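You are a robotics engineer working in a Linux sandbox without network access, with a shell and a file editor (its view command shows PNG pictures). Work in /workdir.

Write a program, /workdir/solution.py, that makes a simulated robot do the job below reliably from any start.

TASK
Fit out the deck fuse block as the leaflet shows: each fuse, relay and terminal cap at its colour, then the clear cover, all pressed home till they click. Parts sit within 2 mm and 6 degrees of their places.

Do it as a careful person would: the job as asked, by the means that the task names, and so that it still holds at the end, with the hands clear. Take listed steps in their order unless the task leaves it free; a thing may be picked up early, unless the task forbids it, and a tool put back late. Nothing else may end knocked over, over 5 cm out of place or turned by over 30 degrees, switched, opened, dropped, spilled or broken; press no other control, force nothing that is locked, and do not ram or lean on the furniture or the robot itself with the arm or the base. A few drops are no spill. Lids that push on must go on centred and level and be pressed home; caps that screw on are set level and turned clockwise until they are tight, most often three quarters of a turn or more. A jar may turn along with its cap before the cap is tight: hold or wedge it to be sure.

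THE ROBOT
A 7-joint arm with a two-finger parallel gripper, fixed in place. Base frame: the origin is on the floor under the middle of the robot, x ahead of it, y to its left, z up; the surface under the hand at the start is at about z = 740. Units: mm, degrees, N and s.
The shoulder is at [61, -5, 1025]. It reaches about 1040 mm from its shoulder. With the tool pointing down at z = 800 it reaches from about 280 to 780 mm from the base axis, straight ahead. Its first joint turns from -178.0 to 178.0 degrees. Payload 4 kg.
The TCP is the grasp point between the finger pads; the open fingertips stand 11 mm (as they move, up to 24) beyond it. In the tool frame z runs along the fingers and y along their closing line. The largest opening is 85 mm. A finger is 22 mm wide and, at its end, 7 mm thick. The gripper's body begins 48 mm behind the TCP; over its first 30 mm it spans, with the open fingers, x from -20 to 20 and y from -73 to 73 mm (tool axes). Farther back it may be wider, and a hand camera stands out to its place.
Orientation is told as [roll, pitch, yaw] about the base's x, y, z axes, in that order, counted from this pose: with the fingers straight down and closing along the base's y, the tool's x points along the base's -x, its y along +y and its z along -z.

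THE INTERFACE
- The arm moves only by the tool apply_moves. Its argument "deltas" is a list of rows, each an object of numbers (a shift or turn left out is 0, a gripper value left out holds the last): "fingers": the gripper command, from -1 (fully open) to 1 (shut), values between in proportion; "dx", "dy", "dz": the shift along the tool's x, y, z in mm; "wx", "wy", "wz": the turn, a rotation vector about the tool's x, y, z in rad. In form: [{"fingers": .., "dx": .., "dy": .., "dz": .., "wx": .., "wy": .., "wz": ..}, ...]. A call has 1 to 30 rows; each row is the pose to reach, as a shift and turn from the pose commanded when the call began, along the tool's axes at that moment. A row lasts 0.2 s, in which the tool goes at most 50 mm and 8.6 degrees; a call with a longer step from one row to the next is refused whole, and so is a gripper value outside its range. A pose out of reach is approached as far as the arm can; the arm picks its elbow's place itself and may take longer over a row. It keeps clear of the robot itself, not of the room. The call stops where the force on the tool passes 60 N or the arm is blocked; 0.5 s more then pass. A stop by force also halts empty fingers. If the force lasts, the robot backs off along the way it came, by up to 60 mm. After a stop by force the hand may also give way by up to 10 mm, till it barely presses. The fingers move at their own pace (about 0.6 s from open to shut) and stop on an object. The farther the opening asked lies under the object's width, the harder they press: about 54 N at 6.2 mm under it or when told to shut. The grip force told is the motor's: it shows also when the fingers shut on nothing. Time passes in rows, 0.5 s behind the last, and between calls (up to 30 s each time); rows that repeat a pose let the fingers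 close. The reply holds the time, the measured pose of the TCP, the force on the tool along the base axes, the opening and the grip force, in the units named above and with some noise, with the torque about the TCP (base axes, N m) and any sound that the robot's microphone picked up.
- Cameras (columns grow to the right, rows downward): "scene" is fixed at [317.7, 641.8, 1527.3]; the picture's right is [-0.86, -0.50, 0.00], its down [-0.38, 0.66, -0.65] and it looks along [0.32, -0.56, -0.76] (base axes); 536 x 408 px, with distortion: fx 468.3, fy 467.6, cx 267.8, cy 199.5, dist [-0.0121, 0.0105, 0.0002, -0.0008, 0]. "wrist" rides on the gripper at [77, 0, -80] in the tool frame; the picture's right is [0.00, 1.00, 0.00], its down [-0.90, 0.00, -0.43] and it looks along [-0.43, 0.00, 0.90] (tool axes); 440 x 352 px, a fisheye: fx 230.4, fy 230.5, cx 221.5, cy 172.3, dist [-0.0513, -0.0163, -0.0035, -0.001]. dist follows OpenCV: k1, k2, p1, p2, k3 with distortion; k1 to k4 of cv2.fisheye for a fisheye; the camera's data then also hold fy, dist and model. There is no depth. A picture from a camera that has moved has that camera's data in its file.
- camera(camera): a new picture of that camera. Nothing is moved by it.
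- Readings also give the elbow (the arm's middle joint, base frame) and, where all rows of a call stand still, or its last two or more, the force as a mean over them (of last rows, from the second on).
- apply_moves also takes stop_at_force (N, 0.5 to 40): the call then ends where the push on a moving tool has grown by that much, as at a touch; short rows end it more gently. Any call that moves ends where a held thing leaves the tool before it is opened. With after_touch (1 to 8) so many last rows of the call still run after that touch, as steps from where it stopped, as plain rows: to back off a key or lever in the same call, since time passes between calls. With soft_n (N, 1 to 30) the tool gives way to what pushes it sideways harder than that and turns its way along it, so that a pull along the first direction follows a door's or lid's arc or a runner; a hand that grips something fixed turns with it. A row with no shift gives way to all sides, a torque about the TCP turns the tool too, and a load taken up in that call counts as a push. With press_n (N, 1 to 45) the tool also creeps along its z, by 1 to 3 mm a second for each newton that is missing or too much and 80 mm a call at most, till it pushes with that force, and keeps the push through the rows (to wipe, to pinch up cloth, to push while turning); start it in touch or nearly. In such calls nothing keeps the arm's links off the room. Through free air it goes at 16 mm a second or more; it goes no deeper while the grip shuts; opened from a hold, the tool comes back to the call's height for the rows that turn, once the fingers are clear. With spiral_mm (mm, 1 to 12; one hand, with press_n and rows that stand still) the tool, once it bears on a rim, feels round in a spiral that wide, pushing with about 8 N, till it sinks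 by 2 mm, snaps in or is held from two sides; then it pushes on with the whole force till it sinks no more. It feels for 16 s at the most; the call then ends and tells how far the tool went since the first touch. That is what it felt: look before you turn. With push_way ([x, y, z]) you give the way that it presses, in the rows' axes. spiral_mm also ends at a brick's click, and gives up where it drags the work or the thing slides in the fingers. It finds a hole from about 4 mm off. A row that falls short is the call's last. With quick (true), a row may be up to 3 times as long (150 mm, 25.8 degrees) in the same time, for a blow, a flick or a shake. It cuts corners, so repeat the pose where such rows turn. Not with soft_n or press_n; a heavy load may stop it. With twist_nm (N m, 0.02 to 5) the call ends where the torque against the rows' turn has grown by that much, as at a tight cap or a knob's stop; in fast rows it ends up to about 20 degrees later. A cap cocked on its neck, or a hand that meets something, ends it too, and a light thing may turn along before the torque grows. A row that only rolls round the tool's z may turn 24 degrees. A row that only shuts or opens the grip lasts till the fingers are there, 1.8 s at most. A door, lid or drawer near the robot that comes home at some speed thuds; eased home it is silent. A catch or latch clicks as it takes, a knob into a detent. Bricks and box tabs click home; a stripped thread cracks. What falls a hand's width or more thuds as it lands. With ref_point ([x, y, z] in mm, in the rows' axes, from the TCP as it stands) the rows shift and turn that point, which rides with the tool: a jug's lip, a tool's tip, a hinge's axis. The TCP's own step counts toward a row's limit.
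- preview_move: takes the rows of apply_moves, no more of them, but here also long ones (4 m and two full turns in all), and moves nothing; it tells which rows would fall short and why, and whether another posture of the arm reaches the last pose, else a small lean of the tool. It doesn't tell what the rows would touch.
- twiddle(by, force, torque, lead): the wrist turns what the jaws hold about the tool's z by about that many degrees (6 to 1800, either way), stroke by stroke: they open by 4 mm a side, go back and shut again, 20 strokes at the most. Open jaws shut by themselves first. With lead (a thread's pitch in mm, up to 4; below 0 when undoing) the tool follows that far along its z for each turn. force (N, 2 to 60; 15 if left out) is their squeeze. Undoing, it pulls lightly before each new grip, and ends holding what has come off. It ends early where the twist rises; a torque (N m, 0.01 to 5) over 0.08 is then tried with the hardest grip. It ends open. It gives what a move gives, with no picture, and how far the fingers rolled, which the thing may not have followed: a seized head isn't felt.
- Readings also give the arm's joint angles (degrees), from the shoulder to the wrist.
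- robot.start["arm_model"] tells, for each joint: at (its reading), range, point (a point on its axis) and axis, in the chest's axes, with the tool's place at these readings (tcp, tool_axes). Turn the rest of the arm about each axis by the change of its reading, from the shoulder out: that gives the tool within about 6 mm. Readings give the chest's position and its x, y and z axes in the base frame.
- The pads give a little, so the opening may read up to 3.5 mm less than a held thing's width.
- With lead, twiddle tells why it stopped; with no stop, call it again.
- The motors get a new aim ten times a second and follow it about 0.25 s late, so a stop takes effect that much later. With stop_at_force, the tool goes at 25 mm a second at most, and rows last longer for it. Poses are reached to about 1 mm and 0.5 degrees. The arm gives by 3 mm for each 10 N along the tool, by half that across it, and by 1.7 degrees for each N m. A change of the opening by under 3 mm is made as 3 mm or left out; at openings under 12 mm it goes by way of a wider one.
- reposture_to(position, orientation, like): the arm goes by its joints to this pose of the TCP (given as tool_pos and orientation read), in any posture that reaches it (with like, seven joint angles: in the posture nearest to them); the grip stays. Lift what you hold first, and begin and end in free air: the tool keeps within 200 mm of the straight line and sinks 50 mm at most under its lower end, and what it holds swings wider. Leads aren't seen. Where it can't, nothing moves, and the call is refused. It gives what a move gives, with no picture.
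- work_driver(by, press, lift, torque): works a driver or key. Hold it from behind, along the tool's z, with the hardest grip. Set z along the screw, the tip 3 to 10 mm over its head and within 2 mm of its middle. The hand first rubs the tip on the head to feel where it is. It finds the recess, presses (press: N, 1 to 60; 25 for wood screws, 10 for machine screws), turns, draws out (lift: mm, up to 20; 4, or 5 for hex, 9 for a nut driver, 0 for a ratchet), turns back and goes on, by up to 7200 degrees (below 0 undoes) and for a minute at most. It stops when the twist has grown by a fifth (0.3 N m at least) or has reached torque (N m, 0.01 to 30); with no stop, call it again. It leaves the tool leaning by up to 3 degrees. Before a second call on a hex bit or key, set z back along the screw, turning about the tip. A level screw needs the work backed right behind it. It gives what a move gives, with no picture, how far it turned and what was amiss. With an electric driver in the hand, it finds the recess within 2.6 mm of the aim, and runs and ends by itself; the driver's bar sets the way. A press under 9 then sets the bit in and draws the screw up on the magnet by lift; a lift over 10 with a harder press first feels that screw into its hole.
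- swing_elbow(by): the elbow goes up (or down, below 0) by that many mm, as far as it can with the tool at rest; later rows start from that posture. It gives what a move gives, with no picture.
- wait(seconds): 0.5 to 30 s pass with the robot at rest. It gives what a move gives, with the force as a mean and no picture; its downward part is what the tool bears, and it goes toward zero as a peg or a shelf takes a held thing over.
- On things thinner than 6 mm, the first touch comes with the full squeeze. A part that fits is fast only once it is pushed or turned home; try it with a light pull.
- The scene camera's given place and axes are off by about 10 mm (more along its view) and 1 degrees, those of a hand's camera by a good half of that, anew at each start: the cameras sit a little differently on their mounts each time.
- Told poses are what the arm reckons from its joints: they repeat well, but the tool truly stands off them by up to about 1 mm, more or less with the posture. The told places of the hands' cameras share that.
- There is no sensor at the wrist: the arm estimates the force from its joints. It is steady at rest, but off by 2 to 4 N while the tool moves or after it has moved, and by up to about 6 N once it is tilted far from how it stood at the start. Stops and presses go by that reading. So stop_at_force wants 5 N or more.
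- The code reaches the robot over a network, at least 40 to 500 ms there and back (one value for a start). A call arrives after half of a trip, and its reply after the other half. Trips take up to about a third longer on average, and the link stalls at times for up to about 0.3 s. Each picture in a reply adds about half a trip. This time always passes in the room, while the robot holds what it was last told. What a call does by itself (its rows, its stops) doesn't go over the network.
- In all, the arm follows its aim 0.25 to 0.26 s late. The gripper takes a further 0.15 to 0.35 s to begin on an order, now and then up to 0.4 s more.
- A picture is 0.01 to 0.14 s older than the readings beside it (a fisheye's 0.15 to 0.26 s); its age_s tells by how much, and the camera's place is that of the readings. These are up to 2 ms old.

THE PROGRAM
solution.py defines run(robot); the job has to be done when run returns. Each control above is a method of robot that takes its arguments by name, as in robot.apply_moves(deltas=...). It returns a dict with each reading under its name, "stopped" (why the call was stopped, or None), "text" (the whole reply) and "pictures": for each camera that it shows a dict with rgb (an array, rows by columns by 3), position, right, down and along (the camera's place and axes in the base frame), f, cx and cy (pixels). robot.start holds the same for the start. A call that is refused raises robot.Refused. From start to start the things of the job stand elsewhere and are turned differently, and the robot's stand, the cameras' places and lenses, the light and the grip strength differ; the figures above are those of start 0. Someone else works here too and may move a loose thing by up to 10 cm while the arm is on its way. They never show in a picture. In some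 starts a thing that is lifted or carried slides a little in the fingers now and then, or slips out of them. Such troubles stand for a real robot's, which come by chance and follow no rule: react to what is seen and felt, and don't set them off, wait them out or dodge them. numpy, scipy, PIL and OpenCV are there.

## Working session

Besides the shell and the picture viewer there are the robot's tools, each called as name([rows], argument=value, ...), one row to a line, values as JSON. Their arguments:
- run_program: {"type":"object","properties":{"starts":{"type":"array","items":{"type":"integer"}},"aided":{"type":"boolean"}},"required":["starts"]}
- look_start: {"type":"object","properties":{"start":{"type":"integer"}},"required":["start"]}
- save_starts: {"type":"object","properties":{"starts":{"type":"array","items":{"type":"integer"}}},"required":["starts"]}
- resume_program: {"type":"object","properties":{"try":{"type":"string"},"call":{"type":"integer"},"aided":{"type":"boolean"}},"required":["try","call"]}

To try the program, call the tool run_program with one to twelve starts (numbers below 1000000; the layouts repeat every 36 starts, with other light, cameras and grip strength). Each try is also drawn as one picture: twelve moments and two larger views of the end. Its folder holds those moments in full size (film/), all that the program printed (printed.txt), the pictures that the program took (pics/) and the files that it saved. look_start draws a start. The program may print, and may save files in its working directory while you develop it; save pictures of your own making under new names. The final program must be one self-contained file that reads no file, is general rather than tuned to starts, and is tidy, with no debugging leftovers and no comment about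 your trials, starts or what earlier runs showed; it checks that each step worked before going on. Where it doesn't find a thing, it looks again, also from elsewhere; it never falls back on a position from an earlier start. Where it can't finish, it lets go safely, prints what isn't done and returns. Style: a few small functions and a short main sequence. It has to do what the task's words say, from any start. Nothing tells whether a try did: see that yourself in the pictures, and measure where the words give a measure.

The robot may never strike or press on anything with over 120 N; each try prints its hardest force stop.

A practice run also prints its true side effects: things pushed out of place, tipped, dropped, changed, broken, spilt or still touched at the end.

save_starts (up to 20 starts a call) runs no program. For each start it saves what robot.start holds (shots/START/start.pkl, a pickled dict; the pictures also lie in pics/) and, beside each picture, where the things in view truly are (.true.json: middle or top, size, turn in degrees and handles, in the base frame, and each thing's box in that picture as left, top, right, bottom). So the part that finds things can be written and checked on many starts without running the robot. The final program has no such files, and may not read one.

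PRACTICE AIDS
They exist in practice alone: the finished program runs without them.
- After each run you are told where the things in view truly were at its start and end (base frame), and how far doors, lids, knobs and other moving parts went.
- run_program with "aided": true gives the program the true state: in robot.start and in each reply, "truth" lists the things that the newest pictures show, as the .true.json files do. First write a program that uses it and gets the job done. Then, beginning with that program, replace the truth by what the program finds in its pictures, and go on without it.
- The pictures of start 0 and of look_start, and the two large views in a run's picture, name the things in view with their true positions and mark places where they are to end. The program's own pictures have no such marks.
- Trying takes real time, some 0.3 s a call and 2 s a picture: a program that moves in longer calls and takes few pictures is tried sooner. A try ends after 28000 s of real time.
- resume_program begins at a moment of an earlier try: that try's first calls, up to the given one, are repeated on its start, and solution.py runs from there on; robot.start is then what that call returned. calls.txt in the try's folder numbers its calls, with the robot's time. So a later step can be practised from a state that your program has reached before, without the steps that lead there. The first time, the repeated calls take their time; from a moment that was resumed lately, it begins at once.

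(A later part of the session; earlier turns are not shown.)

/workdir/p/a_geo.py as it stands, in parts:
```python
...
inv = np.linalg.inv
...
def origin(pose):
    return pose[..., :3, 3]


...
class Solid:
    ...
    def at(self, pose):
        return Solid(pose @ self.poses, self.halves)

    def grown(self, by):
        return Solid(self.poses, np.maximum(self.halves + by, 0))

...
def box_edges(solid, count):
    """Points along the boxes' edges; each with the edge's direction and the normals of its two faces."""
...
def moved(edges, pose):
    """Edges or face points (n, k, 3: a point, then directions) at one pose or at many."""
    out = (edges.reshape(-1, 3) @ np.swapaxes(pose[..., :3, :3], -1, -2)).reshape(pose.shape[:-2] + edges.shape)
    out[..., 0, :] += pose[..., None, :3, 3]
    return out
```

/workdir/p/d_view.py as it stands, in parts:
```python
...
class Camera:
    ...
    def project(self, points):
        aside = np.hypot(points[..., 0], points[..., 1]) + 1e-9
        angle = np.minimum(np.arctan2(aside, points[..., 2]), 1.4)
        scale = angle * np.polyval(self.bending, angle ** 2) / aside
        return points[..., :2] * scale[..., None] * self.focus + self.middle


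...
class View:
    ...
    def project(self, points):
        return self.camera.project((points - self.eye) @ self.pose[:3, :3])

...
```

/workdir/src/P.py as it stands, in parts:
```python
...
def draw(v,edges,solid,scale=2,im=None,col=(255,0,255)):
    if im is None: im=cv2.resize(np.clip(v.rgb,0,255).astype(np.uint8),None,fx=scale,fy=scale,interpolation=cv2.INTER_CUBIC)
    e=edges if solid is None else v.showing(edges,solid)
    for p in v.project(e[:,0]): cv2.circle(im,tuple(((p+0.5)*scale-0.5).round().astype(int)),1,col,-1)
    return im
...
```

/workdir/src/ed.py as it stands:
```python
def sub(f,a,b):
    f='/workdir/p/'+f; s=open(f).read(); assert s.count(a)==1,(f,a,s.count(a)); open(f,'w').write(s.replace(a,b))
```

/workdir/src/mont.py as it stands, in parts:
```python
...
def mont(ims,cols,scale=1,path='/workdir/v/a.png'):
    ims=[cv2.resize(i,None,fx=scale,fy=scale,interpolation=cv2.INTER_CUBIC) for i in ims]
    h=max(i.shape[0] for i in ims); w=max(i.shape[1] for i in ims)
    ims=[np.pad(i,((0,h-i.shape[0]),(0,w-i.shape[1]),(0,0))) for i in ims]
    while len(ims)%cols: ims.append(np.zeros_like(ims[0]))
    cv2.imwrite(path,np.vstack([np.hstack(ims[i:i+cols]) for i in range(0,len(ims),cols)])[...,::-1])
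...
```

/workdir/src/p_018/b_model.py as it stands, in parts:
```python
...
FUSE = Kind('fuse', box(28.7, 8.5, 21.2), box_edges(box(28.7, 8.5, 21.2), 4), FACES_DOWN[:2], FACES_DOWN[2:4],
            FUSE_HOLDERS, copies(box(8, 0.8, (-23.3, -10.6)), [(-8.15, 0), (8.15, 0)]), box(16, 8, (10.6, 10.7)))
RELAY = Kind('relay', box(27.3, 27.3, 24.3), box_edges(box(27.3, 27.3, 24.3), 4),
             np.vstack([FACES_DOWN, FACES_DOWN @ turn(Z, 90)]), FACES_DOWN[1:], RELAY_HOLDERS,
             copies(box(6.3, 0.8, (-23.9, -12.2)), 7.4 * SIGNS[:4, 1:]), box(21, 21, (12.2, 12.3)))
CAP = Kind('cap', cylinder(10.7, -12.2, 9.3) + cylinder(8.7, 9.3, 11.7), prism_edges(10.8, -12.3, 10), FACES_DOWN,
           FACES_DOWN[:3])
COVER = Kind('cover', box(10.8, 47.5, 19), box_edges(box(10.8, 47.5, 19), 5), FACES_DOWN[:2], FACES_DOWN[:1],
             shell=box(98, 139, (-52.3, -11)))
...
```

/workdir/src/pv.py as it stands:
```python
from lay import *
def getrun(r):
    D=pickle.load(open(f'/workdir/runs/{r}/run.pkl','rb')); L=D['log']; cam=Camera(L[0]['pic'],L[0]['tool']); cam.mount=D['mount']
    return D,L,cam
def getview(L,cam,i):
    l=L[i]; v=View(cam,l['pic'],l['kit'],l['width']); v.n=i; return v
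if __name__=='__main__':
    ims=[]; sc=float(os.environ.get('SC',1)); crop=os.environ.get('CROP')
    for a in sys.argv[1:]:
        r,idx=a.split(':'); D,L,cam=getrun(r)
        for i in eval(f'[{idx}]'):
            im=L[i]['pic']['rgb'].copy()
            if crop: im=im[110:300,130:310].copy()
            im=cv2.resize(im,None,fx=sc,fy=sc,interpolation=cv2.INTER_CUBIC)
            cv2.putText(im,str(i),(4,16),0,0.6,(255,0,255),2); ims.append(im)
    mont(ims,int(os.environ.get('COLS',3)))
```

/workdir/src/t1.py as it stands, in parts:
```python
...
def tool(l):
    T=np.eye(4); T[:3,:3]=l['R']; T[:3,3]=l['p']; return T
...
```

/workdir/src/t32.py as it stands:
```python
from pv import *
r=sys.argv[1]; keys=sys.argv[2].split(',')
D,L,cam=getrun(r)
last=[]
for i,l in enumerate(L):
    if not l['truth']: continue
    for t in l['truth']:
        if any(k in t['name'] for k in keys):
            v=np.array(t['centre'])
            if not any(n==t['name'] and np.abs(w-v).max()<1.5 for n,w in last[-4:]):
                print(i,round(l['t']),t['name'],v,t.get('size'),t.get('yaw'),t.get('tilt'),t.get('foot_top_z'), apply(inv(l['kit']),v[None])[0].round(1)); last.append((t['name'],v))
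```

```bash
cd /workdir
python src/st.py '023_*' | cut -c1-170 | awk '!/023_start50.*cover/' | head -70; sed -n 1,75p runs/023_start50/dev.txt | cut -c1-150
```

```text
023_start41 44 fuse 0 stopped in row 7: the held thing left the tool; the commanded pose is now the meas
023_start41 89 fuse 0 stopped in row 6: the held thing left the tool; the commanded pose is now the meas
023_start45 78 fuse 0 the yellow fuse isn't between the fingers
023_start45 93 top 9 the yellow fuse doesn't click home
023_start45 111 top 9 the yellow fuse doesn't click home
023_start45 129 top 9 the yellow fuse doesn't click home
023_start45 144 top 9 the yellow fuse doesn't click home
023_start45 167 top 9 the yellow fuse doesn't click home
023_start45 182 top 9 the yellow fuse doesn't click home
023_start45 200 top 9 the yellow fuse doesn't click home
023_start50 118 top 9 the orange fuse doesn't click home
023_start50 269 relay 1 stopped in row 21: the held thing left the tool; the commanded pose is now the mea
023_start50 285 relay 1 stopped in row 18: the held thing left the tool; the commanded pose is now the mea
023_start55 35 fuse 0 stopped in row 7: the held thing left the tool; the commanded pose is now the meas
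023_start55 229 cover 0 stopped in row 6: the held thing left the tool; the commanded pose is now the meas
023_start57 43 fuse 1 stopped in row 13: the held thing left the tool; the commanded pose is now the mea
023_start71 62 fuse 0 stopped in row 20: the held thing left the tool; the commanded pose is now the mea
023_start71 72 fuse 0 the orange fuse isn't between the fingers
023_start71 101 fuse 0 the orange fuse doesn't go in
('cap', 0) 10 heights [0.1 0.1 1.6 2.3 2.3] top [0.2, 0.3, 1.6, 1.6, 1.7, 1.9, 2.3, 2.3]
('cover', 0) 28 heights [ 1.8  4.5  7.6 10.6 11.1] top [9.8, 10.0, 10.1, 10.4, 10.5, 10.7, 10.9, 11.1]
('fuse', 0) 73 heights [ 1.4  3.   6.4 12.9 16.2] top [13.0, 13.3, 13.3, 13.4, 13.5, 13.6, 16.2, 16.2]
('fuse', 1) 26 heights [ 1.3  1.7  2.   8.8 14.9] top [2.5, 2.6, 2.6, 2.6, 4.2, 13.3, 13.6, 14.9]
('relay', 0) 15 heights [7.9 8.  9.2 9.5 9.6] top [9.2, 9.3, 9.3, 9.4, 9.4, 9.4, 9.6, 9.6]
('relay', 1) 7 heights [1.2 1.7 2.2 2.5 2.7] top [1.2, 2.0, 2.1, 2.2, 2.3, 2.4, 2.7]
click fuse 53 [ 8.  10.2 18.  22.  24. ]
click relay 14 [19.  22.9 28.5 36.1 38. ]
click cap 11 [-4.  0. 16. 26. 31.]
click cover 6 [ 7.  14.5 23.  30.  33. ]
[]
missing [] 78

== blue fuse [-54. 209.   0.] st 0 cost 1 w 8.9 4.5 sl 1 0 [-26.  25.  24.] t 78 pic 27
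confirm [0.06 0.24 1.68] 0.02
  at       [-0.   0.2 -0.5] [-0.  -0.2  0.4] lag [ 0.   0.1 -0.3] F [0. 1. 0.] w 18.4 None
  shut     [-0.   0.2 -0.3] [-0.  -0.2  0.4] lag [ 0.   0.1 -0.1] F [0. 1. 1.] w 8.8
  lifted   [0.2 0.  0.1] [-0.  -0.1  0.1] lag [0.2 0.  0.1] F [-2.  0.  0.] w 8.8 None
  above    [-0.   0.5  0.3] [ 0.  -0.  -0.2] lag [-0.2  0.5 -0.2] F [ 0. -0.  1.] w 8.8 [0. 0.]
  down     [ 0.2 -0.4  6. ] [ 0.  -0.   0.1] lag [-0.1  0.1  3.8] F [-3. -0.  7.] w 8.8 0
  press    [-0.6 -0.3  1.9] [ 0.  -0.5  0.1] lag [ 1.5 -0.1  6.9] F [-1. -1.  9.] w 8.8 0
  press    [-0.5 -0.1  0.9] [-0.1 -0.6  0.1] lag [ 4.  -0.2 13.1] F [ 0.  0. 17.] w 8.8 1

== blue fuse [-149.  185.  -19.] st 3 cost 26 w 34 4.5 sl 0 0 [-145.   40.  -19.] t 133 pic 29
confirm [-0.06  0.15 -0.67] 0.06
  at       [-0.   0.1 -0.1] [-0.  0. -0.] lag [-0.5  0.3  0.4] F [-1.  0. -0.] w 43.6 None
  shut     [0.1 0.  0.1] [-0.  0. -0.] lag [-0.4  0.2  0.6] F [-1.  0. -0.] w 34.0
  lifted   [-0.1  0.5  0.4] [-0.   0.  -0.2] lag [-0.1  0.5  0.4] F [-2.  1. -0.] w 34.0 None
  down     [0.1 0.1 0.5] [-0.1 -0.   0. ] lag [-0.2  0.5  1.4] F [-1.  0.  3.] w 34.0 None
missing [] 169

== blue fuse [-145.   40.  -19.] st 1 cost 13 w 29.2 4.5 sl 45 45 [-45. 191.   0.] t 169 pic 35
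confirm [0. 0. 0.] 0.02
  at       [ 0.   0.5 -0. ] [-0.1 -0.3  0.1] lag [-0.   0.3  0.2] F [-0.  0. -3.] w 38.3 None
  shut     [0.  0.6 0.5] [-0.3 -0.1  0.1] lag [-0.   0.4  0.7] F [-1. -1. -1.] w 29.2
  lifted   [-0.3 -0.2  0.2] [-0.1 -0.1  0.1] lag [-0.3 -0.2  0.2] F [-1. -3. -2.] w 29.2 None
  above    [-0.2 -0.2 -0.1] [-0.2  0.   0.1] lag [-0.   0.2  0.2] F [-0.  2.  4.] w 29.2 [0. 0.]
  down     [ 0.5 -0.1  2.2] [ 0.3 -0.3 -0.3] lag [0.5 0.1 0.3] F [4. 3. 3.] w 29.2 1

== blue fuse [-45. 191.   0.] st 0 cost 2 w 8.9 4.5 sl 8 8 [ 26. 100.  24.] t 198 pic 37
confirm [-0.18  0.4  -0.14] 0.03
  at       [-0.2  0.  -0.1] [-0.  -0.2  0.1] lag [-0.6  0.6  0.3] F [0. 1. 1.] w 18.0 None
  shut     [-0.2  0.  -0. ] [-0.  -0.2  0.1] lag [-0.6  0.6  0.4] F [0. 1. 1.] w 8.8
  lifted   [-0.4  0.3  0.2] [ 0.  -0.3 -0. ] lag [-0.4  0.3  0.2] F [-2.  1. -1.] w 8.8 None
  above    [-0.2  0.3  0.4] [-0.   0.  -0.1] lag [-0.3  0.3  0.3] F [-1. -0. -1.] w 8.8 [0. 0.]
  down     [ 0.5 -0.2  9.6] [-0.1 -0.3  0.3] lag [0.2 0.1 7.9] F [-4.  1. 12.] w 8.8 1
  press    [ 0.1 -0.2  5.4] [ 0.  -0.7  0.3] lag [ 2.2  0.1 10.9] F [-2.  1. 14.] w 8.8 1
  press    [-0.1 -0.4  4.9] [ 0.  -1.1  0.3] lag [ 4.2 -0.1 17.3] F [-2.  1. 20.] w 8.8 1
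  press    [-0.4 -0.4  4.4] [-0.1 -1.4  0.3] lag [ 4.9 -0.1 19.7] F [-1.  0. 22.] w 8.8 1
  press    [-0.6 -0.3  0.4] [-0.1 -1.3  0.3] lag [ 5.3 -0.  17.6] F [ 0. -0. 22.] w 8.8 2

== yellow fuse [-49. 383. -19.] st 2 cost 22 w 29.2 4.5 sl 0 0 [-145.  110.  -19.] t 229 pic 39
confirm [-0.05  0.17 -1.59] 0.02
  at       [-0.1  0.  -0.7] [-0.2  0.2  0.2] lag [-0.2  0.3  0.1] F [-0. -1.  2.] w 38.3 None
  shut     [-0.2  0.  -0.6] [ 0.1 -0.2  0.2] lag [-0.3  0.3  0.2] F [-1.  0.  0.] w 29.2
  lifted   [-0.5  0.5 -0. ] [ 0.1 -0.3  0.1] lag [-0.5  0.5 -0. ] F [-2. -1. -1.] w 29.2 None
  down     [ 0.1 -0.2  0.4] [-0.1 -0.1  0.1] lag [-0.2 -0.1  1.3] F [-3.  0.  3.] w 29.2 None
confirm [-0.04 -0.45 -0.26] 0.01

== yellow fuse [-145.  110.  -19.] st 1 cost 14 w 29.2 4.5 sl 45 45 [-45. 191.   0.] t 254 pic 42
confirm [0. 0. 0.] 0.0
  at       [0.2 0.8 0.4] [-0.  -0.1  0.1] lag [-0.4  0.7  0.2] F [-0.  2.  3.] w 38.0 None
  shut     [0.2 0.6 0.6] [0.4 0.3 0.1] lag [-0.4  0.5  0.4] F [0. 3. 4.] w 29.2
  lifted   [-0.5  0.1 -0. ] [0.2 0.1 0.1] lag [-0.5  0.1 -0. ] F [0. 4. 4.] w 29.2 None
  above    [-0.3 -0.3  0.2] [ 0.2 -0.3 -0.1] lag [-0.7 -0.1 -0. ] F [-1.  2.  3.] w 29.2 [0. 0.]
  down     [0.5 0.5 2. ] [-0.1  0.1 -0.1] lag [-0.3  0.4 -0. ] F [0. 1. 3.] w 29.2 2

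== yellow fuse [-45. 191.   0.] st 0 cost 2 w 29.2 4.5 sl 0 0 [-26.  50.  24.] t 285 pic 44
confirm [-0.43 -0.07 -0.71] 0.0
  at       [ 0.1 -0.3  0.1] [-0.3 -0.3 -0.4] lag [-0.7  0.1  0.1] F [ 1. -1.  2.] w 38.0 None
  shut     [ 0.2 -0.3  0.3] [-0.3 -0.3 -0.4] lag [-0.6  0.1  0.3] F [ 1. -0.  2.] w 29.2
  lifted   [-0.4  0.1  0.4] [-0.2  0.  -0.3] lag [-0.4  0.1  0.4] F [-2.  0.  0.] w 29.2 None
  above    [-0.   0.3  0.3] [-0.1  0.   0.2] lag [-0.4  0.6  0.5] F [-1. -1.  0.] w 29.2 [0. 0.]
  down     [-0.  -0.4  6. ] [0.  0.  0.2] lag [-0.4  0.2  4.6] F [-3. -0.  8.] w 29.2 2
  press    [-0.2 -0.4  4.7] [ 0.1 -0.5  0. ] lag [ 1.8 -0.  10.5] F [-3. -0. 14.] w 29.2 2
  press    [-0.5 -0.5  0.7] [ 0.1 -0.7  0. ] lag [ 3.8 -0.3 13.7] F [-0. -2. 18.] w 29.2 3

== yellow fuse [-113.  407.  -19.] st 3 cost 26 w 34 4.5 sl 0 0 [-145.  110.  -19.] t 315 pic 46
confirm [-0.13 -0.13  0.71] 0.01
  at       [ 0.3 -0.2 -0.2] [0.  0.1 0.3] lag [-0.   0.2 -0.1] F [-2.  2.  0.] w 42.8 None
  shut     [-0.  -0.2 -0.1] [-0.2 -0.1  0.3] lag [-0.3  0.2 -0. ] F [-2. -0. -0.] w 34.0
  lifted   [0.1 0.1 0.7] [-0.2  0.1  0. ] lag [0.1 0.1 0.7] F [-2.  1. -0.] w 34.0 None
  down     [0.7 0.1 0.8] [ 0.1 -0.1  0. ] lag [-0.2  0.7  1.7] F [-2.  0.  5.] w 34.0 None
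missing [] 353

== yellow fuse [-144.  110.  -19.] st 1 cost 15 w 29.2 4.5 sl 45 45 [-45. 191.   0.] t 353 pic 52
```

```bash
cd /workdir/src; OMP_NUM_THREADS=1 python t32.py 023_start50 'blue,orange' | cut -c1-150 | head -40; sed -n 88,160p ../runs/023_start50/dev.txt | cut -c1-150
```

```text
0 8 blue maxi fuse [577.  74. 753.] [9.0, 29.0, 34.0] -61.0 90 [749.0, 758.0] [577.  74. 753.]
0 8 blue maxi fuse [671. 104. 767.] [9.0, 29.0, 34.0] 51.0 0 [750.0, 784.0] [671. 104. 767.]
0 8 orange maxi fuse [577. 176. 753.] [9.0, 29.0, 34.0] 140.0 90 [749.0, 758.0] [577. 176. 753.]
0 8 orange maxi fuse [680. 160. 768.] [9.0, 29.0, 34.0] -90.0 8 [750.0, 785.0] [680. 160. 768.]
28 121 blue maxi fuse [698. -80. 845.] [9.0, 29.0, 34.0] 90.0 1 [828.0, 863.0] [-26.7  25.3  72.1]
29 136 blue maxi fuse [577.  74. 753.] [9.0, 29.0, 34.0] -62.0 90 [749.0, 758.0] [-147.7  180.   -20. ]
29 136 blue maxi fuse [699. -80. 791.] [9.0, 29.0, 34.0] 90.0 1 [774.0, 809.0] [-25.4  26.2  18. ]
29 136 orange maxi fuse [577. 176. 753.] [9.0, 29.0, 34.0] 141.0 90 [749.0, 758.0] [-147.8  282.   -20. ]
29 136 orange maxi fuse [680. 160. 768.] [9.0, 29.0, 34.0] -90.0 8 [750.0, 785.0] [-44.8 266.1  -5. ]
30 149 blue maxi fuse [579. -72. 809.] [9.0, 29.0, 34.0] 34.0 90 [804.0, 813.0] [-145.5   33.4   36.2]
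31 160 blue maxi fuse [580. -71. 753.] [9.0, 29.0, 34.0] 0.0 90 [749.0, 758.0] [-144.4   34.8  -20.3]
31 160 blue maxi fuse [699. -80. 791.] [9.0, 29.0, 34.0] 90.0 1 [774.0, 809.0] [-25.4  25.8  17.7]
31 160 orange maxi fuse [577. 176. 753.] [9.0, 29.0, 34.0] 141.0 90 [749.0, 758.0] [-147.4  281.8  -20.3]
31 160 orange maxi fuse [680. 160. 768.] [9.0, 29.0, 34.0] -90.0 8 [750.0, 785.0] [-44.4 265.8  -5.3]
36 190 blue maxi fuse [680.  87. 823.] [9.0, 29.0, 34.0] -90.0 0 [806.0, 840.0] [-43.5 192.4  51.1]
37 202 blue maxi fuse [680.  86. 767.] [9.0, 29.0, 34.0] -91.0 0 [750.0, 784.0] [-44.5 192.   -6.1]
37 202 blue maxi fuse [699. -80. 791.] [9.0, 29.0, 34.0] 90.0 1 [774.0, 809.0] [-25.4  26.   17.9]
37 202 orange maxi fuse [577. 176. 753.] [9.0, 29.0, 34.0] 141.0 90 [749.0, 758.0] [-147.6  281.9  -20.1]
37 202 orange maxi fuse [680. 160. 768.] [9.0, 29.0, 34.0] -90.0 8 [750.0, 785.0] [-44.6 266.   -5.1]
38 214 blue maxi fuse [751.  -5. 846.] [9.0, 29.0, 34.0] -90.0 0 [829.0, 863.0] [ 26.6 100.3  73.1]
39 233 blue maxi fuse [751.  -5. 791.] [9.0, 29.0, 34.0] -90.0 0 [774.0, 808.0] [ 26.3 101.3  17.9]
39 233 blue maxi fuse [699. -80. 791.] [9.0, 29.0, 34.0] 90.0 1 [774.0, 809.0] [-25.7  26.3  17.9]
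39 233 orange maxi fuse [577. 176. 753.] [9.0, 29.0, 34.0] 141.0 90 [749.0, 758.0] [-147.8  282.2  -20.1]
39 233 orange maxi fuse [680. 160. 768.] [9.0, 29.0, 34.0] -90.0 8 [750.0, 785.0] [-44.8 266.3  -5.1]
58 450 orange maxi fuse [ 698. -104.  846.] [9.0, 29.0, 34.0] 90.0 12 [828.0, 863.0] [-26.6   1.7  73.6]
59 497 blue maxi fuse [751.  -5. 791.] [9.0, 29.0, 34.0] -90.0 0 [774.0, 808.0] [ 26.3 101.2  18.1]
59 497 blue maxi fuse [699. -80. 791.] [9.0, 29.0, 34.0] 90.0 1 [774.0, 809.0] [-25.6  26.1  18.1]
59 497 orange maxi fuse [577. 176. 753.] [9.0, 29.0, 34.0] 141.0 90 [749.0, 758.0] [-148.   282.   -19.9]
59 497 orange maxi fuse [699. -93. 789.] [9.0, 29.0, 34.0] 90.0 16 [772.0, 807.0] [-25.6  13.1  16.1]
64 530 blue maxi fuse [ 699. -119.  851.] [9.0, 29.0, 34.0] -89.0 17 [833.0, 869.0] [-25.7 -13.6  78.2]
64 530 orange maxi fuse [ 699. -107.  845.] [9.0, 29.0, 34.0] -89.0 1 [828.0, 863.0] [-25.8  -1.6  72.2]
65 549 blue maxi fuse [751.  -5. 791.] [9.0, 29.0, 34.0] -90.0 0 [774.0, 808.0] [ 26.4 101.3  18.2]
65 549 blue maxi fuse [ 698. -129.  782.] [9.0, 29.0, 34.0] -34.0 80 [771.0, 793.0] [-26.4 -22.8   9.2]
65 549 orange maxi fuse [577. 175. 753.] [9.0, 29.0, 34.0] 141.0 90 [749.0, 758.0] [-147.8  281.   -19.8]
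65 549 orange maxi fuse [ 699. -105.  791.] [9.0, 29.0, 34.0] -90.0 1 [774.0, 809.0] [-25.4   1.2  18.2]
66 562 orange maxi fuse [580.  10. 807.] [9.0, 29.0, 34.0] 82.0 90 [802.0, 811.0] [-144.9  115.4   35.4]
67 574 blue maxi fuse [751.  -5. 791.] [9.0, 29.0, 34.0] -90.0 0 [774.0, 808.0] [ 26.4 101.   17.4]
67 574 blue maxi fuse [ 698. -128.  782.] [9.0, 29.0, 34.0] -30.0 81 [771.0, 793.0] [-26.6 -22.1   8.4]
67 574 orange maxi fuse [581.  11. 753.] [9.0, 29.0, 34.0] 5.0 90 [749.0, 758.0] [-143.6  116.9  -20.6]
67 574 orange maxi fuse [ 699. -105.  791.] [9.0, 29.0, 34.0] -90.0 1 [774.0, 809.0] [-25.6   0.9  17.4]
  above    [ 0.3 -0.2  1. ] [-0.1 -0.1 -0.1] lag [-0.1  0.3  1. ] F [ 1.  0. -0.] w 29.2 [0. 0.]
  down     [ 0.2 -0.   5.9] [-0.1 -0.2 -0.1] lag [0.1 0.3 4.9] F [-3. -1.  7.] w 29.2 3
  press    [-0.4  0.2  5.4] [-0.1 -0.7 -0.1] lag [ 1.9  0.4 11.6] F [-1. -2. 13.] w 29.2 3
  press    [-0.5  0.2  4.1] [-0.2 -1.1 -0.1] lag [ 4.2  0.3 17.5] F [-2. -1. 19.] w 29.2 3
  press    [-0.7  0.3  0.3] [-0.  -1.1  0. ] lag [ 6.4  0.3 20.9] F [-0.  0. 23.] w 29.2 4

== orange fuse [-45. 264.   1.] st 0 cost 4 w 29.2 4.5 sl 3 8 [-26.   0.  24.] t 420 pic 56
confirm [0.06 2.76 0.06] 0.0

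== orange fuse [-45. 267.   1.] st 0 cost 3 w 29.2 4.5 sl 4 0 [-26.   0.  24.] t 427 pic 57
confirm [0. 0. 0.] 0.07
  at       [ 0.1  0.1 -0.2] [0.2 0.2 0.3] lag [0.2 0.2 0.2] F [-1. -1.  1.] w 37.6 None
  shut     [0.2 0.1 0.2] [0.2 0.2 0.3] lag [0.3 0.2 0.6] F [-0. -1.  1.] w 29.2
  lifted   [-0.   0.2  0.4] [ 0.  -0.   0.1] lag [-0.   0.2  0.4] F [-2. -1. -0.] w 29.2 None
  above    [0.2 0.2 0.4] [ 0.2 -0.2  0. ] lag [-0.3 -0.1  0.5] F [-1. -0.  1.] w 29.2 [0. 0.]
  down     [ 0.7  0.3 13.3] [ 0.4 -0.5  0.2] lag [ 0.4  0.2 11.7] F [-4.  0. 16.] w 29.2 4
  press    [ 0.8 -0.6 13.1] [ 0.5 -0.5  0.2] lag [ 2.6 -1.1 18.1] F [-4. -0. 26.] w 29.2 4
  above    [-0.5 -0.  -0. ] [0.  0.  0.1] lag [-0.  -0.2  0.5] F [-3. -1. -1.] w 29.2 [2. 0.]
  down     [-0.2  1.   2.3] [-0.3 -0.2  0. ] lag [-0.2  0.8  0.7] F [-2.  1.  1.] w 29.2 4
  press    [-0.5  1.   2.1] [-0.1 -0.6  0.1] lag [1.8 0.4 7.7] F [-1.  2. 10.] w 29.2 4
  press    [-0.7  1.1  2.1] [-0.2 -0.9  0.1] lag [ 4.   0.1 14.9] F [ 0.  1. 18.] w 29.2 4
  press    [-0.9  1.1  2.2] [-0.3 -1.2  0.1] lag [ 6.1 -0.3 22.2] F [ 0.  1. 28.] w 29.2 4
  press    [-1.   1.   1.7] [-0.2 -1.8  0.1] lag [ 8.4 -0.8 28.9] F [ 1.  1. 35.] w 29.2 4
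  press    [-0.9  1.1  1.3] [-0.3 -2.3  0.2] lag [10.8 -1.1 35.7] F [ 0.  1. 44.] w 29.5 4
  press    [-1.1  1.3 -1. ] [-0.3 -2.4  0.3] lag [12.1 -1.2 37.9] F [ 3. -0. 46.] w 29.5 4
  press    [-1.   1.9 -2.5] [-0.1 -2.3  0.3] lag [0. 0. 0.] F [-2.  1.  5.] w 29.5 4 stopped in row 3: the arm was blocked; the commanded pose is

== on top orange fuse
  top      [ 0.8 -0.3 -0.2] [-0.2  0.1 -0.3] lag [ 1.  -0.  -0.7] F [-0.  1.  1.] w 0.0 4
  press    [-1.7  0.2 -7.1] [-0.2  0.1 -0.3] lag [ 0.8  0.1 -0.4] F [ 0. -1.  1.] w 0.0 4
TROUBLE the orange fuse doesn't click home
missing [] 507

== orange fuse [-26.  14.  22.] st 0 cost 3 w 29.2 4.5 sl 10 8 [-26.   0.  24.] t 507 pic 63
confirm [-0.2  -1.83 -0.88] 0.02
  at       [-0.1  0.3  0.2] [-0.2 -0.3 -0. ] lag [ 0.6 -0.  -0.5] F [-2.  1.  1.] w 38.0 None
  shut     [-0.1  0.3  0.3] [-0.2 -0.3 -0. ] lag [ 0.6 -0.  -0.4] F [-2.  1.  1.] w 29.2
  lifted   [ 0.6  0.  -0.7] [-0.3 -0.2 -0. ] lag [ 0.6  0.  -0.7] F [-2.  0. -1.] w 29.2 None
  above    [-0.   0.1 -0.3] [-0.  -0.1 -0.2] lag [ 0.7 -0.  -0.9] F [-2. -1.  1.] w 29.2 [0. 0.]
  down     [0.8 1.7 6.6] [0.3 0.2 0.1] lag [1.5 1.7 3.7] F [-3.  2.  6.] w 29.2 4
  press    [0.6 1.7 5.3] [ 0.2 -0.3  0.1] lag [3.6 1.3 9.6] F [-4.  1. 14.] w 29.2 4
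  press    [0.1 1.7 4.1] [ 0.1 -0.9  0.2] lag [ 5.5  0.9 15.6] F [-1.  1. 20.] w 29.2 4
  press    [-0.1  1.6 -0.1] [ 0.1 -0.9  0.2] lag [ 7.6  0.4 18.6] F [ 1.  1. 24.] w 29.2 5

== orange fuse [-142.  277.  -19.] st 3 cost 32 w 42 4.5 sl 0 0 [-145.  110.  -19.] t 544 pic 65
confirm [-0.13  0.2  -1.05] 0.01
  at       [ 0.  -0.5 -0.4] [ 0.1  0.1 -0. ] lag [ 0.4 -0.2 -1.6] F [-1. -0.  0.] w 51.1 None
  shut     [ 0.1 -0.5 -0.1] [ 0.1  0.1 -0. ] lag [ 0.5 -0.2 -1.3] F [-1. -0.  0.] w 41.2
  lifted   [ 0.4 -0.1 -1.2] [-0.1 -0.2 -0.1] lag [ 0.4 -0.1 -1.2] F [0. 1. 1.] w 41.2 None
  down     [0.3 0.1 1.5] [ 0.2 -0.2 -0. ] lag [0.8 0.1 1.2] F [-2. -1.  4.] w 41.2 None
missing [] 584

== orange fuse [-144.  110.  -19.] st 1 cost 15 w 29.2 4.5 sl 45 45 [-45. 191.   0.] t 584 pic 71
confirm [0. 0. 0.] 0.03
  at       [-0.4  0.   0. ] [-0.3  0.   0.1] lag [-0.2 -0.3 -0.6] F [-2.  3.  3.] w 38.3 None
  shut     [-0.3 -0.1  0.1] [-0.3  0.   0.1] lag [-0.1 -0.4 -0.5] F [-2.  3.  3.] w 29.2
  lifted   [ 0.  -0.4 -0.7] [-0.2  0.   0.2] lag [ 0.  -0.4 -0.7] F [-0.  3.  2.] w 29.2 None
  above    [-0.7 -0.3  0.4] [0.2 0.2 0. ] lag [-0.2  0.  -0.6] F [-1.  3.  2.] w 29.2 [0. 0.]
  down     [ 0.4 -0.   1.9] [-0.1 -0.1  0. ] lag [ 0.2 -0.  -0.6] F [-1.  2.  3.] w 29.2 5

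== orange fuse [-45. 191.   0.] st 0 cost 3 w 29.2 4.5 sl 0 0 [26. 50. 24.] t 613 pic 73
confirm [ 0.35 -0.91  0.03] 0.01
  at       [ 0.1 -0.1 -0.4] [ 0.1  0.2 -0.1] lag [ 0.1 -0.1 -1.2] F [-2. -2. -1.] w 38.0 None
  shut     [ 0.2 -0.1 -0.1] [ 0.1  0.2 -0.1] lag [ 0.2 -0.1 -0.9] F [-2. -2. -0.] w 29.2
  lifted   [ 0.1 -0.3 -1.1] [-0.2 -0.   0.2] lag [ 0.1 -0.3 -1.1] F [-3. -1. -1.] w 29.2 None
  above    [ 0.3 -0.1 -0.1] [-0.  0.  0.] lag [ 0.1 -0.4 -0.8] F [-0. -1.  2.] w 29.2 [0. 0.]
  down     [ 0.6 -0.9 10. ] [-0.1 -0.3  0. ] lag [ 0.7 -1.3  7.3] F [-4. -2. 10.] w 29.2 5
  press    [ 0.2 -0.6  6. ] [-0.2 -0.7  0. ] lag [ 2.7 -1.1 10.5] F [-3. -3. 13.] w 29.2 5
  press    [-0.1 -0.7  4.9] [-0.1 -1.2  0. ] lag [ 4.8 -1.4 16.6] F [-2. -1. 20.] w 29.2 5
  press    [-0.4 -0.8  1.2] [-0.2 -1.2  0. ] lag [ 6.2 -1.7 18.2] F [-0. -3. 20.] w 29.2 6

== green fuse [-45. 299.   0.] st 0 cost 1 w 8.9 4.5 sl 1 0 [-26. 100.  24.] t 640 pic 75
confirm [-0.39  0.02  0.42] 0.0
```

```bash
cd /workdir/src; OMP_NUM_THREADS=1 python t32.py 023_start45 'yellow' | cut -c1-150 | head -30; sed -n 40,112p ../runs/023_start45/dev.txt | cut -c1-150
```

```text
0 7 yellow maxi fuse [537. 261. 753.] [9.0, 29.0, 34.0] -144.0 90 [749.0, 758.0] [537. 261. 753.]
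0 7 yellow maxi fuse [580. 230. 767.] [9.0, 29.0, 34.0] -90.0 0 [750.0, 784.0] [580. 230. 767.]
37 265 yellow maxi fuse [651. -30. 843.] [9.0, 29.0, 34.0] -90.0 1 [826.0, 860.0] [26.1 75.4 70.9]
38 284 yellow maxi fuse [651. -30. 791.] [9.0, 29.0, 34.0] -90.0 0 [774.0, 808.0] [24.8 74.2 18.3]
39 300 yellow maxi fuse [481. -71. 808.] [9.0, 29.0, 34.0] -68.0 90 [803.0, 812.0] [-144.2   34.3   35.1]
40 310 yellow maxi fuse [480. -73. 753.] [9.0, 29.0, 34.0] -1.0 90 [749.0, 758.0] [-145.1   32.1  -20. ]
42 328 yellow maxi fuse [580. 234. 820.] [9.0, 29.0, 34.0] -91.0 5 [803.0, 838.0] [-45.1 339.1  47.3]
43 369 yellow maxi fuse [581. 255. 762.] [9.0, 29.0, 34.0] -112.0 90 [758.0, 767.0] [-44.7 360.  -10.4]
43 369 yellow maxi fuse [651. -30. 791.] [9.0, 29.0, 34.0] -90.0 0 [774.0, 808.0] [24.5 74.8 18.6]
50 416 yellow maxi fuse [601. -58. 855.] [9.0, 29.0, 34.0] 86.0 125 [841.0, 869.0] [-24.3  46.8  82.5]
51 454 yellow maxi fuse [602. -57. 791.] [9.0, 29.0, 34.0] 2.0 90 [786.0, 795.0] [-22.6  48.1  18.4]
56 491 yellow maxi fuse [599. -52. 848.] [9.0, 29.0, 34.0] 88.0 59 [835.0, 860.0] [-26.4  53.1  76. ]
57 534 yellow maxi fuse [599. -58. 793.] [9.0, 29.0, 34.0] -90.0 118 [781.0, 805.0] [-25.8  47.   20.2]
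57 534 yellow maxi fuse [651. -30. 791.] [9.0, 29.0, 34.0] -90.0 0 [774.0, 808.0] [26.2 74.9 18.2]
62 565 yellow maxi fuse [598. -59. 857.] [9.0, 29.0, 34.0] 86.0 155 [839.0, 875.0] [-27.   46.   84.4]
63 606 yellow maxi fuse [599. -62. 800.] [9.0, 29.0, 34.0] 90.0 124 [786.0, 813.0] [-25.8  43.   27.4]
68 642 yellow maxi fuse [599. -46. 854.] [9.0, 29.0, 34.0] -45.0 93 [848.0, 860.0] [-26.5  58.9  81.8]
69 678 yellow maxi fuse [599. -40. 790.] [9.0, 29.0, 34.0] 90.0 81 [783.0, 797.0] [-25.9  64.8  17.1]
69 678 yellow maxi fuse [651. -30. 791.] [9.0, 29.0, 34.0] -90.0 0 [774.0, 808.0] [26.1 74.7 18.1]
74 709 yellow maxi fuse [599. -65. 852.] [9.0, 29.0, 34.0] 54.0 97 [844.0, 860.0] [-25.9  39.9  79.5]
75 761 yellow maxi fuse [596. -66. 800.] [9.0, 29.0, 34.0] 90.0 132 [784.0, 817.0] [-28.7  38.8  27.2]
80 792 yellow maxi fuse [600. -44. 857.] [9.0, 29.0, 34.0] -85.0 100 [849.0, 864.0] [-24.8  61.3  84.6]
81 829 yellow maxi fuse [599. -46. 791.] [9.0, 29.0, 34.0] 3.0 90 [786.0, 795.0] [-25.7  58.6  18.6]
81 829 yellow maxi fuse [651. -30. 791.] [9.0, 29.0, 34.0] -90.0 0 [774.0, 808.0] [26.3 74.4 18.6]
86 864 yellow maxi fuse [599. -63. 854.] [9.0, 29.0, 34.0] 80.0 119 [841.0, 868.0] [-26.4  42.2  81.7]
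87 904 yellow maxi fuse [600. -62. 800.] [9.0, 29.0, 34.0] 90.0 124 [786.0, 813.0] [-24.9  43.3  27.4]
92 939 yellow maxi fuse [599. -46. 855.] [9.0, 29.0, 34.0] -87.0 105 [846.0, 864.0] [-26.5  59.   82.3]
93 953 yellow maxi fuse [599. -42. 790.] [9.0, 29.0, 34.0] 90.0 81 [783.0, 797.0] [-26.2  63.   17.5]
93 953 yellow maxi fuse [651. -30. 791.] [9.0, 29.0, 34.0] -90.0 0 [774.0, 808.0] [25.8 74.9 18.5]
confirm [0. 0. 0.] 0.0
  at       [-0.6  0.3  0.3] [-0.2 -0.2  0.3] lag [-0.5  0.4 -0. ] F [-1. -0.  0.] w 38.4 None
  shut     [-0.4  0.2  0.6] [0.2 0.1 0.3] lag [-0.3  0.3  0.3] F [-1. -1.  1.] w 29.1
  lifted   [-0.1  0.3  0.1] [-0.   0.2  0. ] lag [-0.1  0.3  0.1] F [-1. -0. -2.] w 29.1 None
  above    [ 0.1 -0.1 -0. ] [-0.2  0.2  0.1] lag [-0.3  0.3 -0.2] F [-0. -1. -1.] w 29.1 [0. 0.]
  down     [ 0.8 -0.2  8.9] [-0.3 -0.  -0.1] lag [0.6 0.1 6.6] F [-2. -1. 10.] w 29.1 2
  press    [ 0.3 -0.3  4.9] [ 0.  -0.6 -0.3] lag [ 2.4 -0.1  9.8] F [ 0. -1. 13.] w 29.1 2
  press    [ 0.1 -0.2  3.7] [-0.2 -0.8 -0.3] lag [ 4.6 -0.2 15.8] F [-0. -1. 22.] w 29.1 3

== yellow fuse [-82. 369. -19.] st 2 cost 24 w 29.2 4.5 sl 8 8 [-145.   40.  -19.] t 281 pic 38
confirm [-0.23  0.14  0.04] 0.02
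  at       [-0.1 -0.4  0.3] [ 0.  0. -0.] lag [-0.4  0.3 -0.2] F [-2. -0. -1.] w 38.1 None
  shut     [ 0.1 -0.3  0.6] [ 0.  0. -0.] lag [-0.2  0.4  0.1] F [-1. -0. -0.] w 29.1
  lifted   [-0.1  0.2 -0.3] [ 0.   0.  -0.1] lag [-0.1  0.2 -0.3] F [-0. -1. -2.] w 29.1 None
  down     [-0.1 -0.6  0.3] [-0.2 -0.2 -0.4] lag [-0.4  0.2  0.7] F [ 0. -1.  2.] w 29.1 None
confirm [ 0.32 -1.43 -0.21] 0.02

== yellow fuse [-145.   39.  -19.] st 1 cost 14 w 29.2 4.5 sl 45 45 [-45. 335.   0.] t 310 pic 41
confirm [0. 0. 0.] 0.06
  at       [-0.3 -0.4 -0.2] [-0.1 -0.4 -0.2] lag [-0.5 -0.  -0.3] F [-0. -1. -1.] w 38.1 None
  shut     [-0.1 -0.1 -0.1] [-0.4 -0.1 -0.3] lag [-0.3  0.3 -0.2] F [-0. -1. -0.] w 29.1
  lifted   [-0.3  0.3 -0.1] [-0.2  0.1 -0.3] lag [-0.3  0.3 -0.1] F [ 1. -1. -2.] w 29.1 None
  above    [-0.7  0.5 -0.8] [ 0.  -0.1 -0.1] lag [-0.2  0.1 -0.4] F [-0. -2. -0.] w 29.1 [0. 0.]
  down     [-0.1 -0.4 13.3] [ 1.  -0.2  0.1] lag [-0.3 -0.3 10.9] F [-4. -4. 19.] w 29.1 3
  press    [ 0.  -0.6 13.1] [ 1.5 -0.2  0.1] lag [ 1.1 -0.  14.7] F [-4. -4. 26.] w 29.1 3
  above    [-0.7  0.1  0.2] [ 0.  -0.1 -0.1] lag [-0.6 -0.  -0. ] F [-1. -1. -1.] w 29.1 [2. 0.]
  down     [ 0.3 -0.7 13.6] [ 0.9 -0.1  0.4] lag [-0.3 -0.8 11.6] F [-6. -6. 21.] w 29.1 3
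  press    [ 0.5 -0.8 13.5] [ 1.2 -0.2  0.4] lag [ 0.5 -0.6 13.6] F [-5. -5. 24.] w 29.1 3
  above    [ 0.4 -0.2  0.6] [ 0.   0.3 -0.4] lag [ 0.3 -0.   0.4] F [-1. -1. -0.] w 29.1 [-2.  0.]
  down     [-0.5  1.4  1.9] [ 0.  -0.1  0.2] lag [-0.2  1.3  0.3] F [1. 2. 2.] w 29.1 3

== yellow fuse [-45. 335.   0.] st 0 cost 2 w 29.2 4.5 sl 0 0 [-26.  50.  24.] t 363 pic 43
confirm [ 1.71 25.53 -5.57] 0.03

== yellow fuse [-43. 361.   0.] st 0 cost 2 w 29.2 4.5 sl 0 0 [-26.  50.  24.] t 369 pic 44
confirm [-0.02  1.49  2.14] 0.02
  at       [ 0.5 -0.6  0.1] [ 0.1 -0.   0.2] lag [ 0.1 -0.5 -0. ] F [-1. -2.  0.] w 38.1 None
  shut     [ 0.5 -0.6  0.3] [ 0.1 -0.   0.2] lag [ 0.1 -0.5  0.2] F [-1. -2.  1.] w 0.0
TROUBLE the yellow fuse isn't between the fingers
missing [] 400

== yellow fuse [-43. 365. -13.] st 0 cost 3 w 29.2 4.5 sl 28 8 [-26.  50.  24.] t 400 pic 49
confirm [0. 0. 0.] 0.03
  at       [0.2 0.8 0. ] [-0.4 -0.2  0.4] lag [-0.1  0.5  0.1] F [ 0. -0. -1.] w 38.1 None
  shut     [0.4 0.6 0.5] [-0.3 -0.3  0.3] lag [0.1 0.3 0.6] F [ 0. -1.  0.] w 29.4
  lifted   [ 0.2 -0.1  0.2] [-0.3  0.   0.1] lag [ 0.2 -0.1  0.2] F [-0. -1. -0.] w 29.4 None
  above    [-0.   0.   0.4] [-0.1  0.2 -0.3] lag [-0.8 -0.4 -0.2] F [ 1.  0. -1.] w 29.4 [0. 0.]
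  down     [0.4 0.1 2.2] [ 0.2 -0.1  0.1] lag [-0.4 -0.2  0. ] F [ 1. -1. -1.] w 29.4 3
  press    [-1.5  0.4 -3.2] [ 0.3 -0.3  0.2] lag [ 0.  -0.2  1.8] F [0. 0. 3.] w 29.4 3

== on top yellow fuse
  top      [ 0.8  0.1 -0.4] [ 0.  0. -0.] lag [ 0.3 -0.1 -0.3] F [-0. -1. -0.] w 0.0 3
  press    [-2.2  0.2 -7.1] [ 0.  0. -0.] lag [-0.3 -0.2  0.2] F [ 0. -0. -0.] w 0.0 3
TROUBLE the yellow fuse doesn't click home
missing [] 466

== yellow fuse [-25.  52.  20.] st 0 cost 3 w 29.2 4.5 sl 16 15 [-26.  50.  24.] t 466 pic 55
confirm [0. 0. 0.] 0.0
  at       [-0.2  0.2 -0.2] [ 0.   0.1 -0.1] lag [-0.4 -0.1  0.1] F [ 0. -0. -1.] w 38.4 None
  shut     [-0.1  0.2  0.1] [0.  0.1 0.4] lag [-0.3 -0.1  0.4] F [ 0. -1. -1.] w 29.1
  lifted   [-0.8  0.2 -0. ] [0.1 0.2 0.2] lag [-0.8  0.2 -0. ] F [-0. -1. -2.] w 29.1 None
  above    [ 0.6 -0.2 -0.4] [ 0.1 -0.1  0.2] lag [-0.  -0.4 -0.6] F [ 1. -0. -1.] w 29.1 [0. 0.]
  down     [0.2 0.3 3. ] [ 0.1 -0.1 -0.2] lag [ 0.2 -0.1  0.4] F [ 1. -1. -0.] w 29.1 3
  press    [-1.3  0.1  0.4] [-0.3 -0.4 -0.3] lag [ 1.1 -0.5  5. ] F [-1. -1.  7.] w 29.1 3
  press    [-1.4  0.1  0.2] [-0.4 -0.6 -0.4] lag [ 3.3 -0.7 12. ] F [-0. -1. 18.] w 29.1 3
  press    [-1.6 -0.1 -0.3] [-0.4 -1.  -0.3] lag [ 5.5 -1.2 18.7] F [-0. -1. 28.] w 29.1 3
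  press    [-1.8 -2.5 -5.8] [-0.5 -1.5 -0.5] lag [ 7.7 -3.8 20.4] F [ 2. -3. 31.] w 29.1 3

== on top yellow fuse
  top      [ 0.4  0.2 -0. ] [-0.2 -0.2  0.2] lag [-0.4 -0.   0. ] F [ 0. -1. -0.] w 0.0 3
  press    [-2.2  0.2 -7. ] [-0.2 -0.2  0.2] lag [-0.7 -0.3  0.2] F [-0. -0.  0.] w 0.0 3
TROUBLE the yellow fuse doesn't click home
missing [] 546
```

```bash
cd /workdir/src; cat > t36.py <<'E'
from pv import *
KN={'fuse':FUSE,'relay':RELAY,'cap':CAP,'cover':COVER}
ims=[]
for a in sys.argv[1:]:
    r,idx=a.split(':'); D,L,cam=getrun(r)
    for i in eval(f'[{idx}]'):
        v=getview(L,cam,i); name,hold,st=L[i]['extra']; k=KN[name.split()[-1]]; pose=v.tool@inv(hold)
        e=moved(np.vstack([k.edges]+([box_edges(k.pins,4)] if len(k.pins.poses) else [])),pose)
        im=draw(v,e,k.solid.grown(-0.3).at(pose),scale=3)
        c=(v.project(origin(pose)[None])[0]*3).astype(int)
        im=im[c[1]-170:c[1]+100,c[0]-135:c[0]+135].copy(); cv2.putText(im,f'{r[-2:]}:{i}',(4,16),0,0.6,(255,0,255),2); ims.append(im)
mont(ims,6)
E
OMP_NUM_THREADS=1 python t36.py 023_start50:28,36,38,43,45,58,64,72,74 023_start45:37,42,50,56,62,68 018_start12:44,50 018_start31:47
```

```text
(no output)
```

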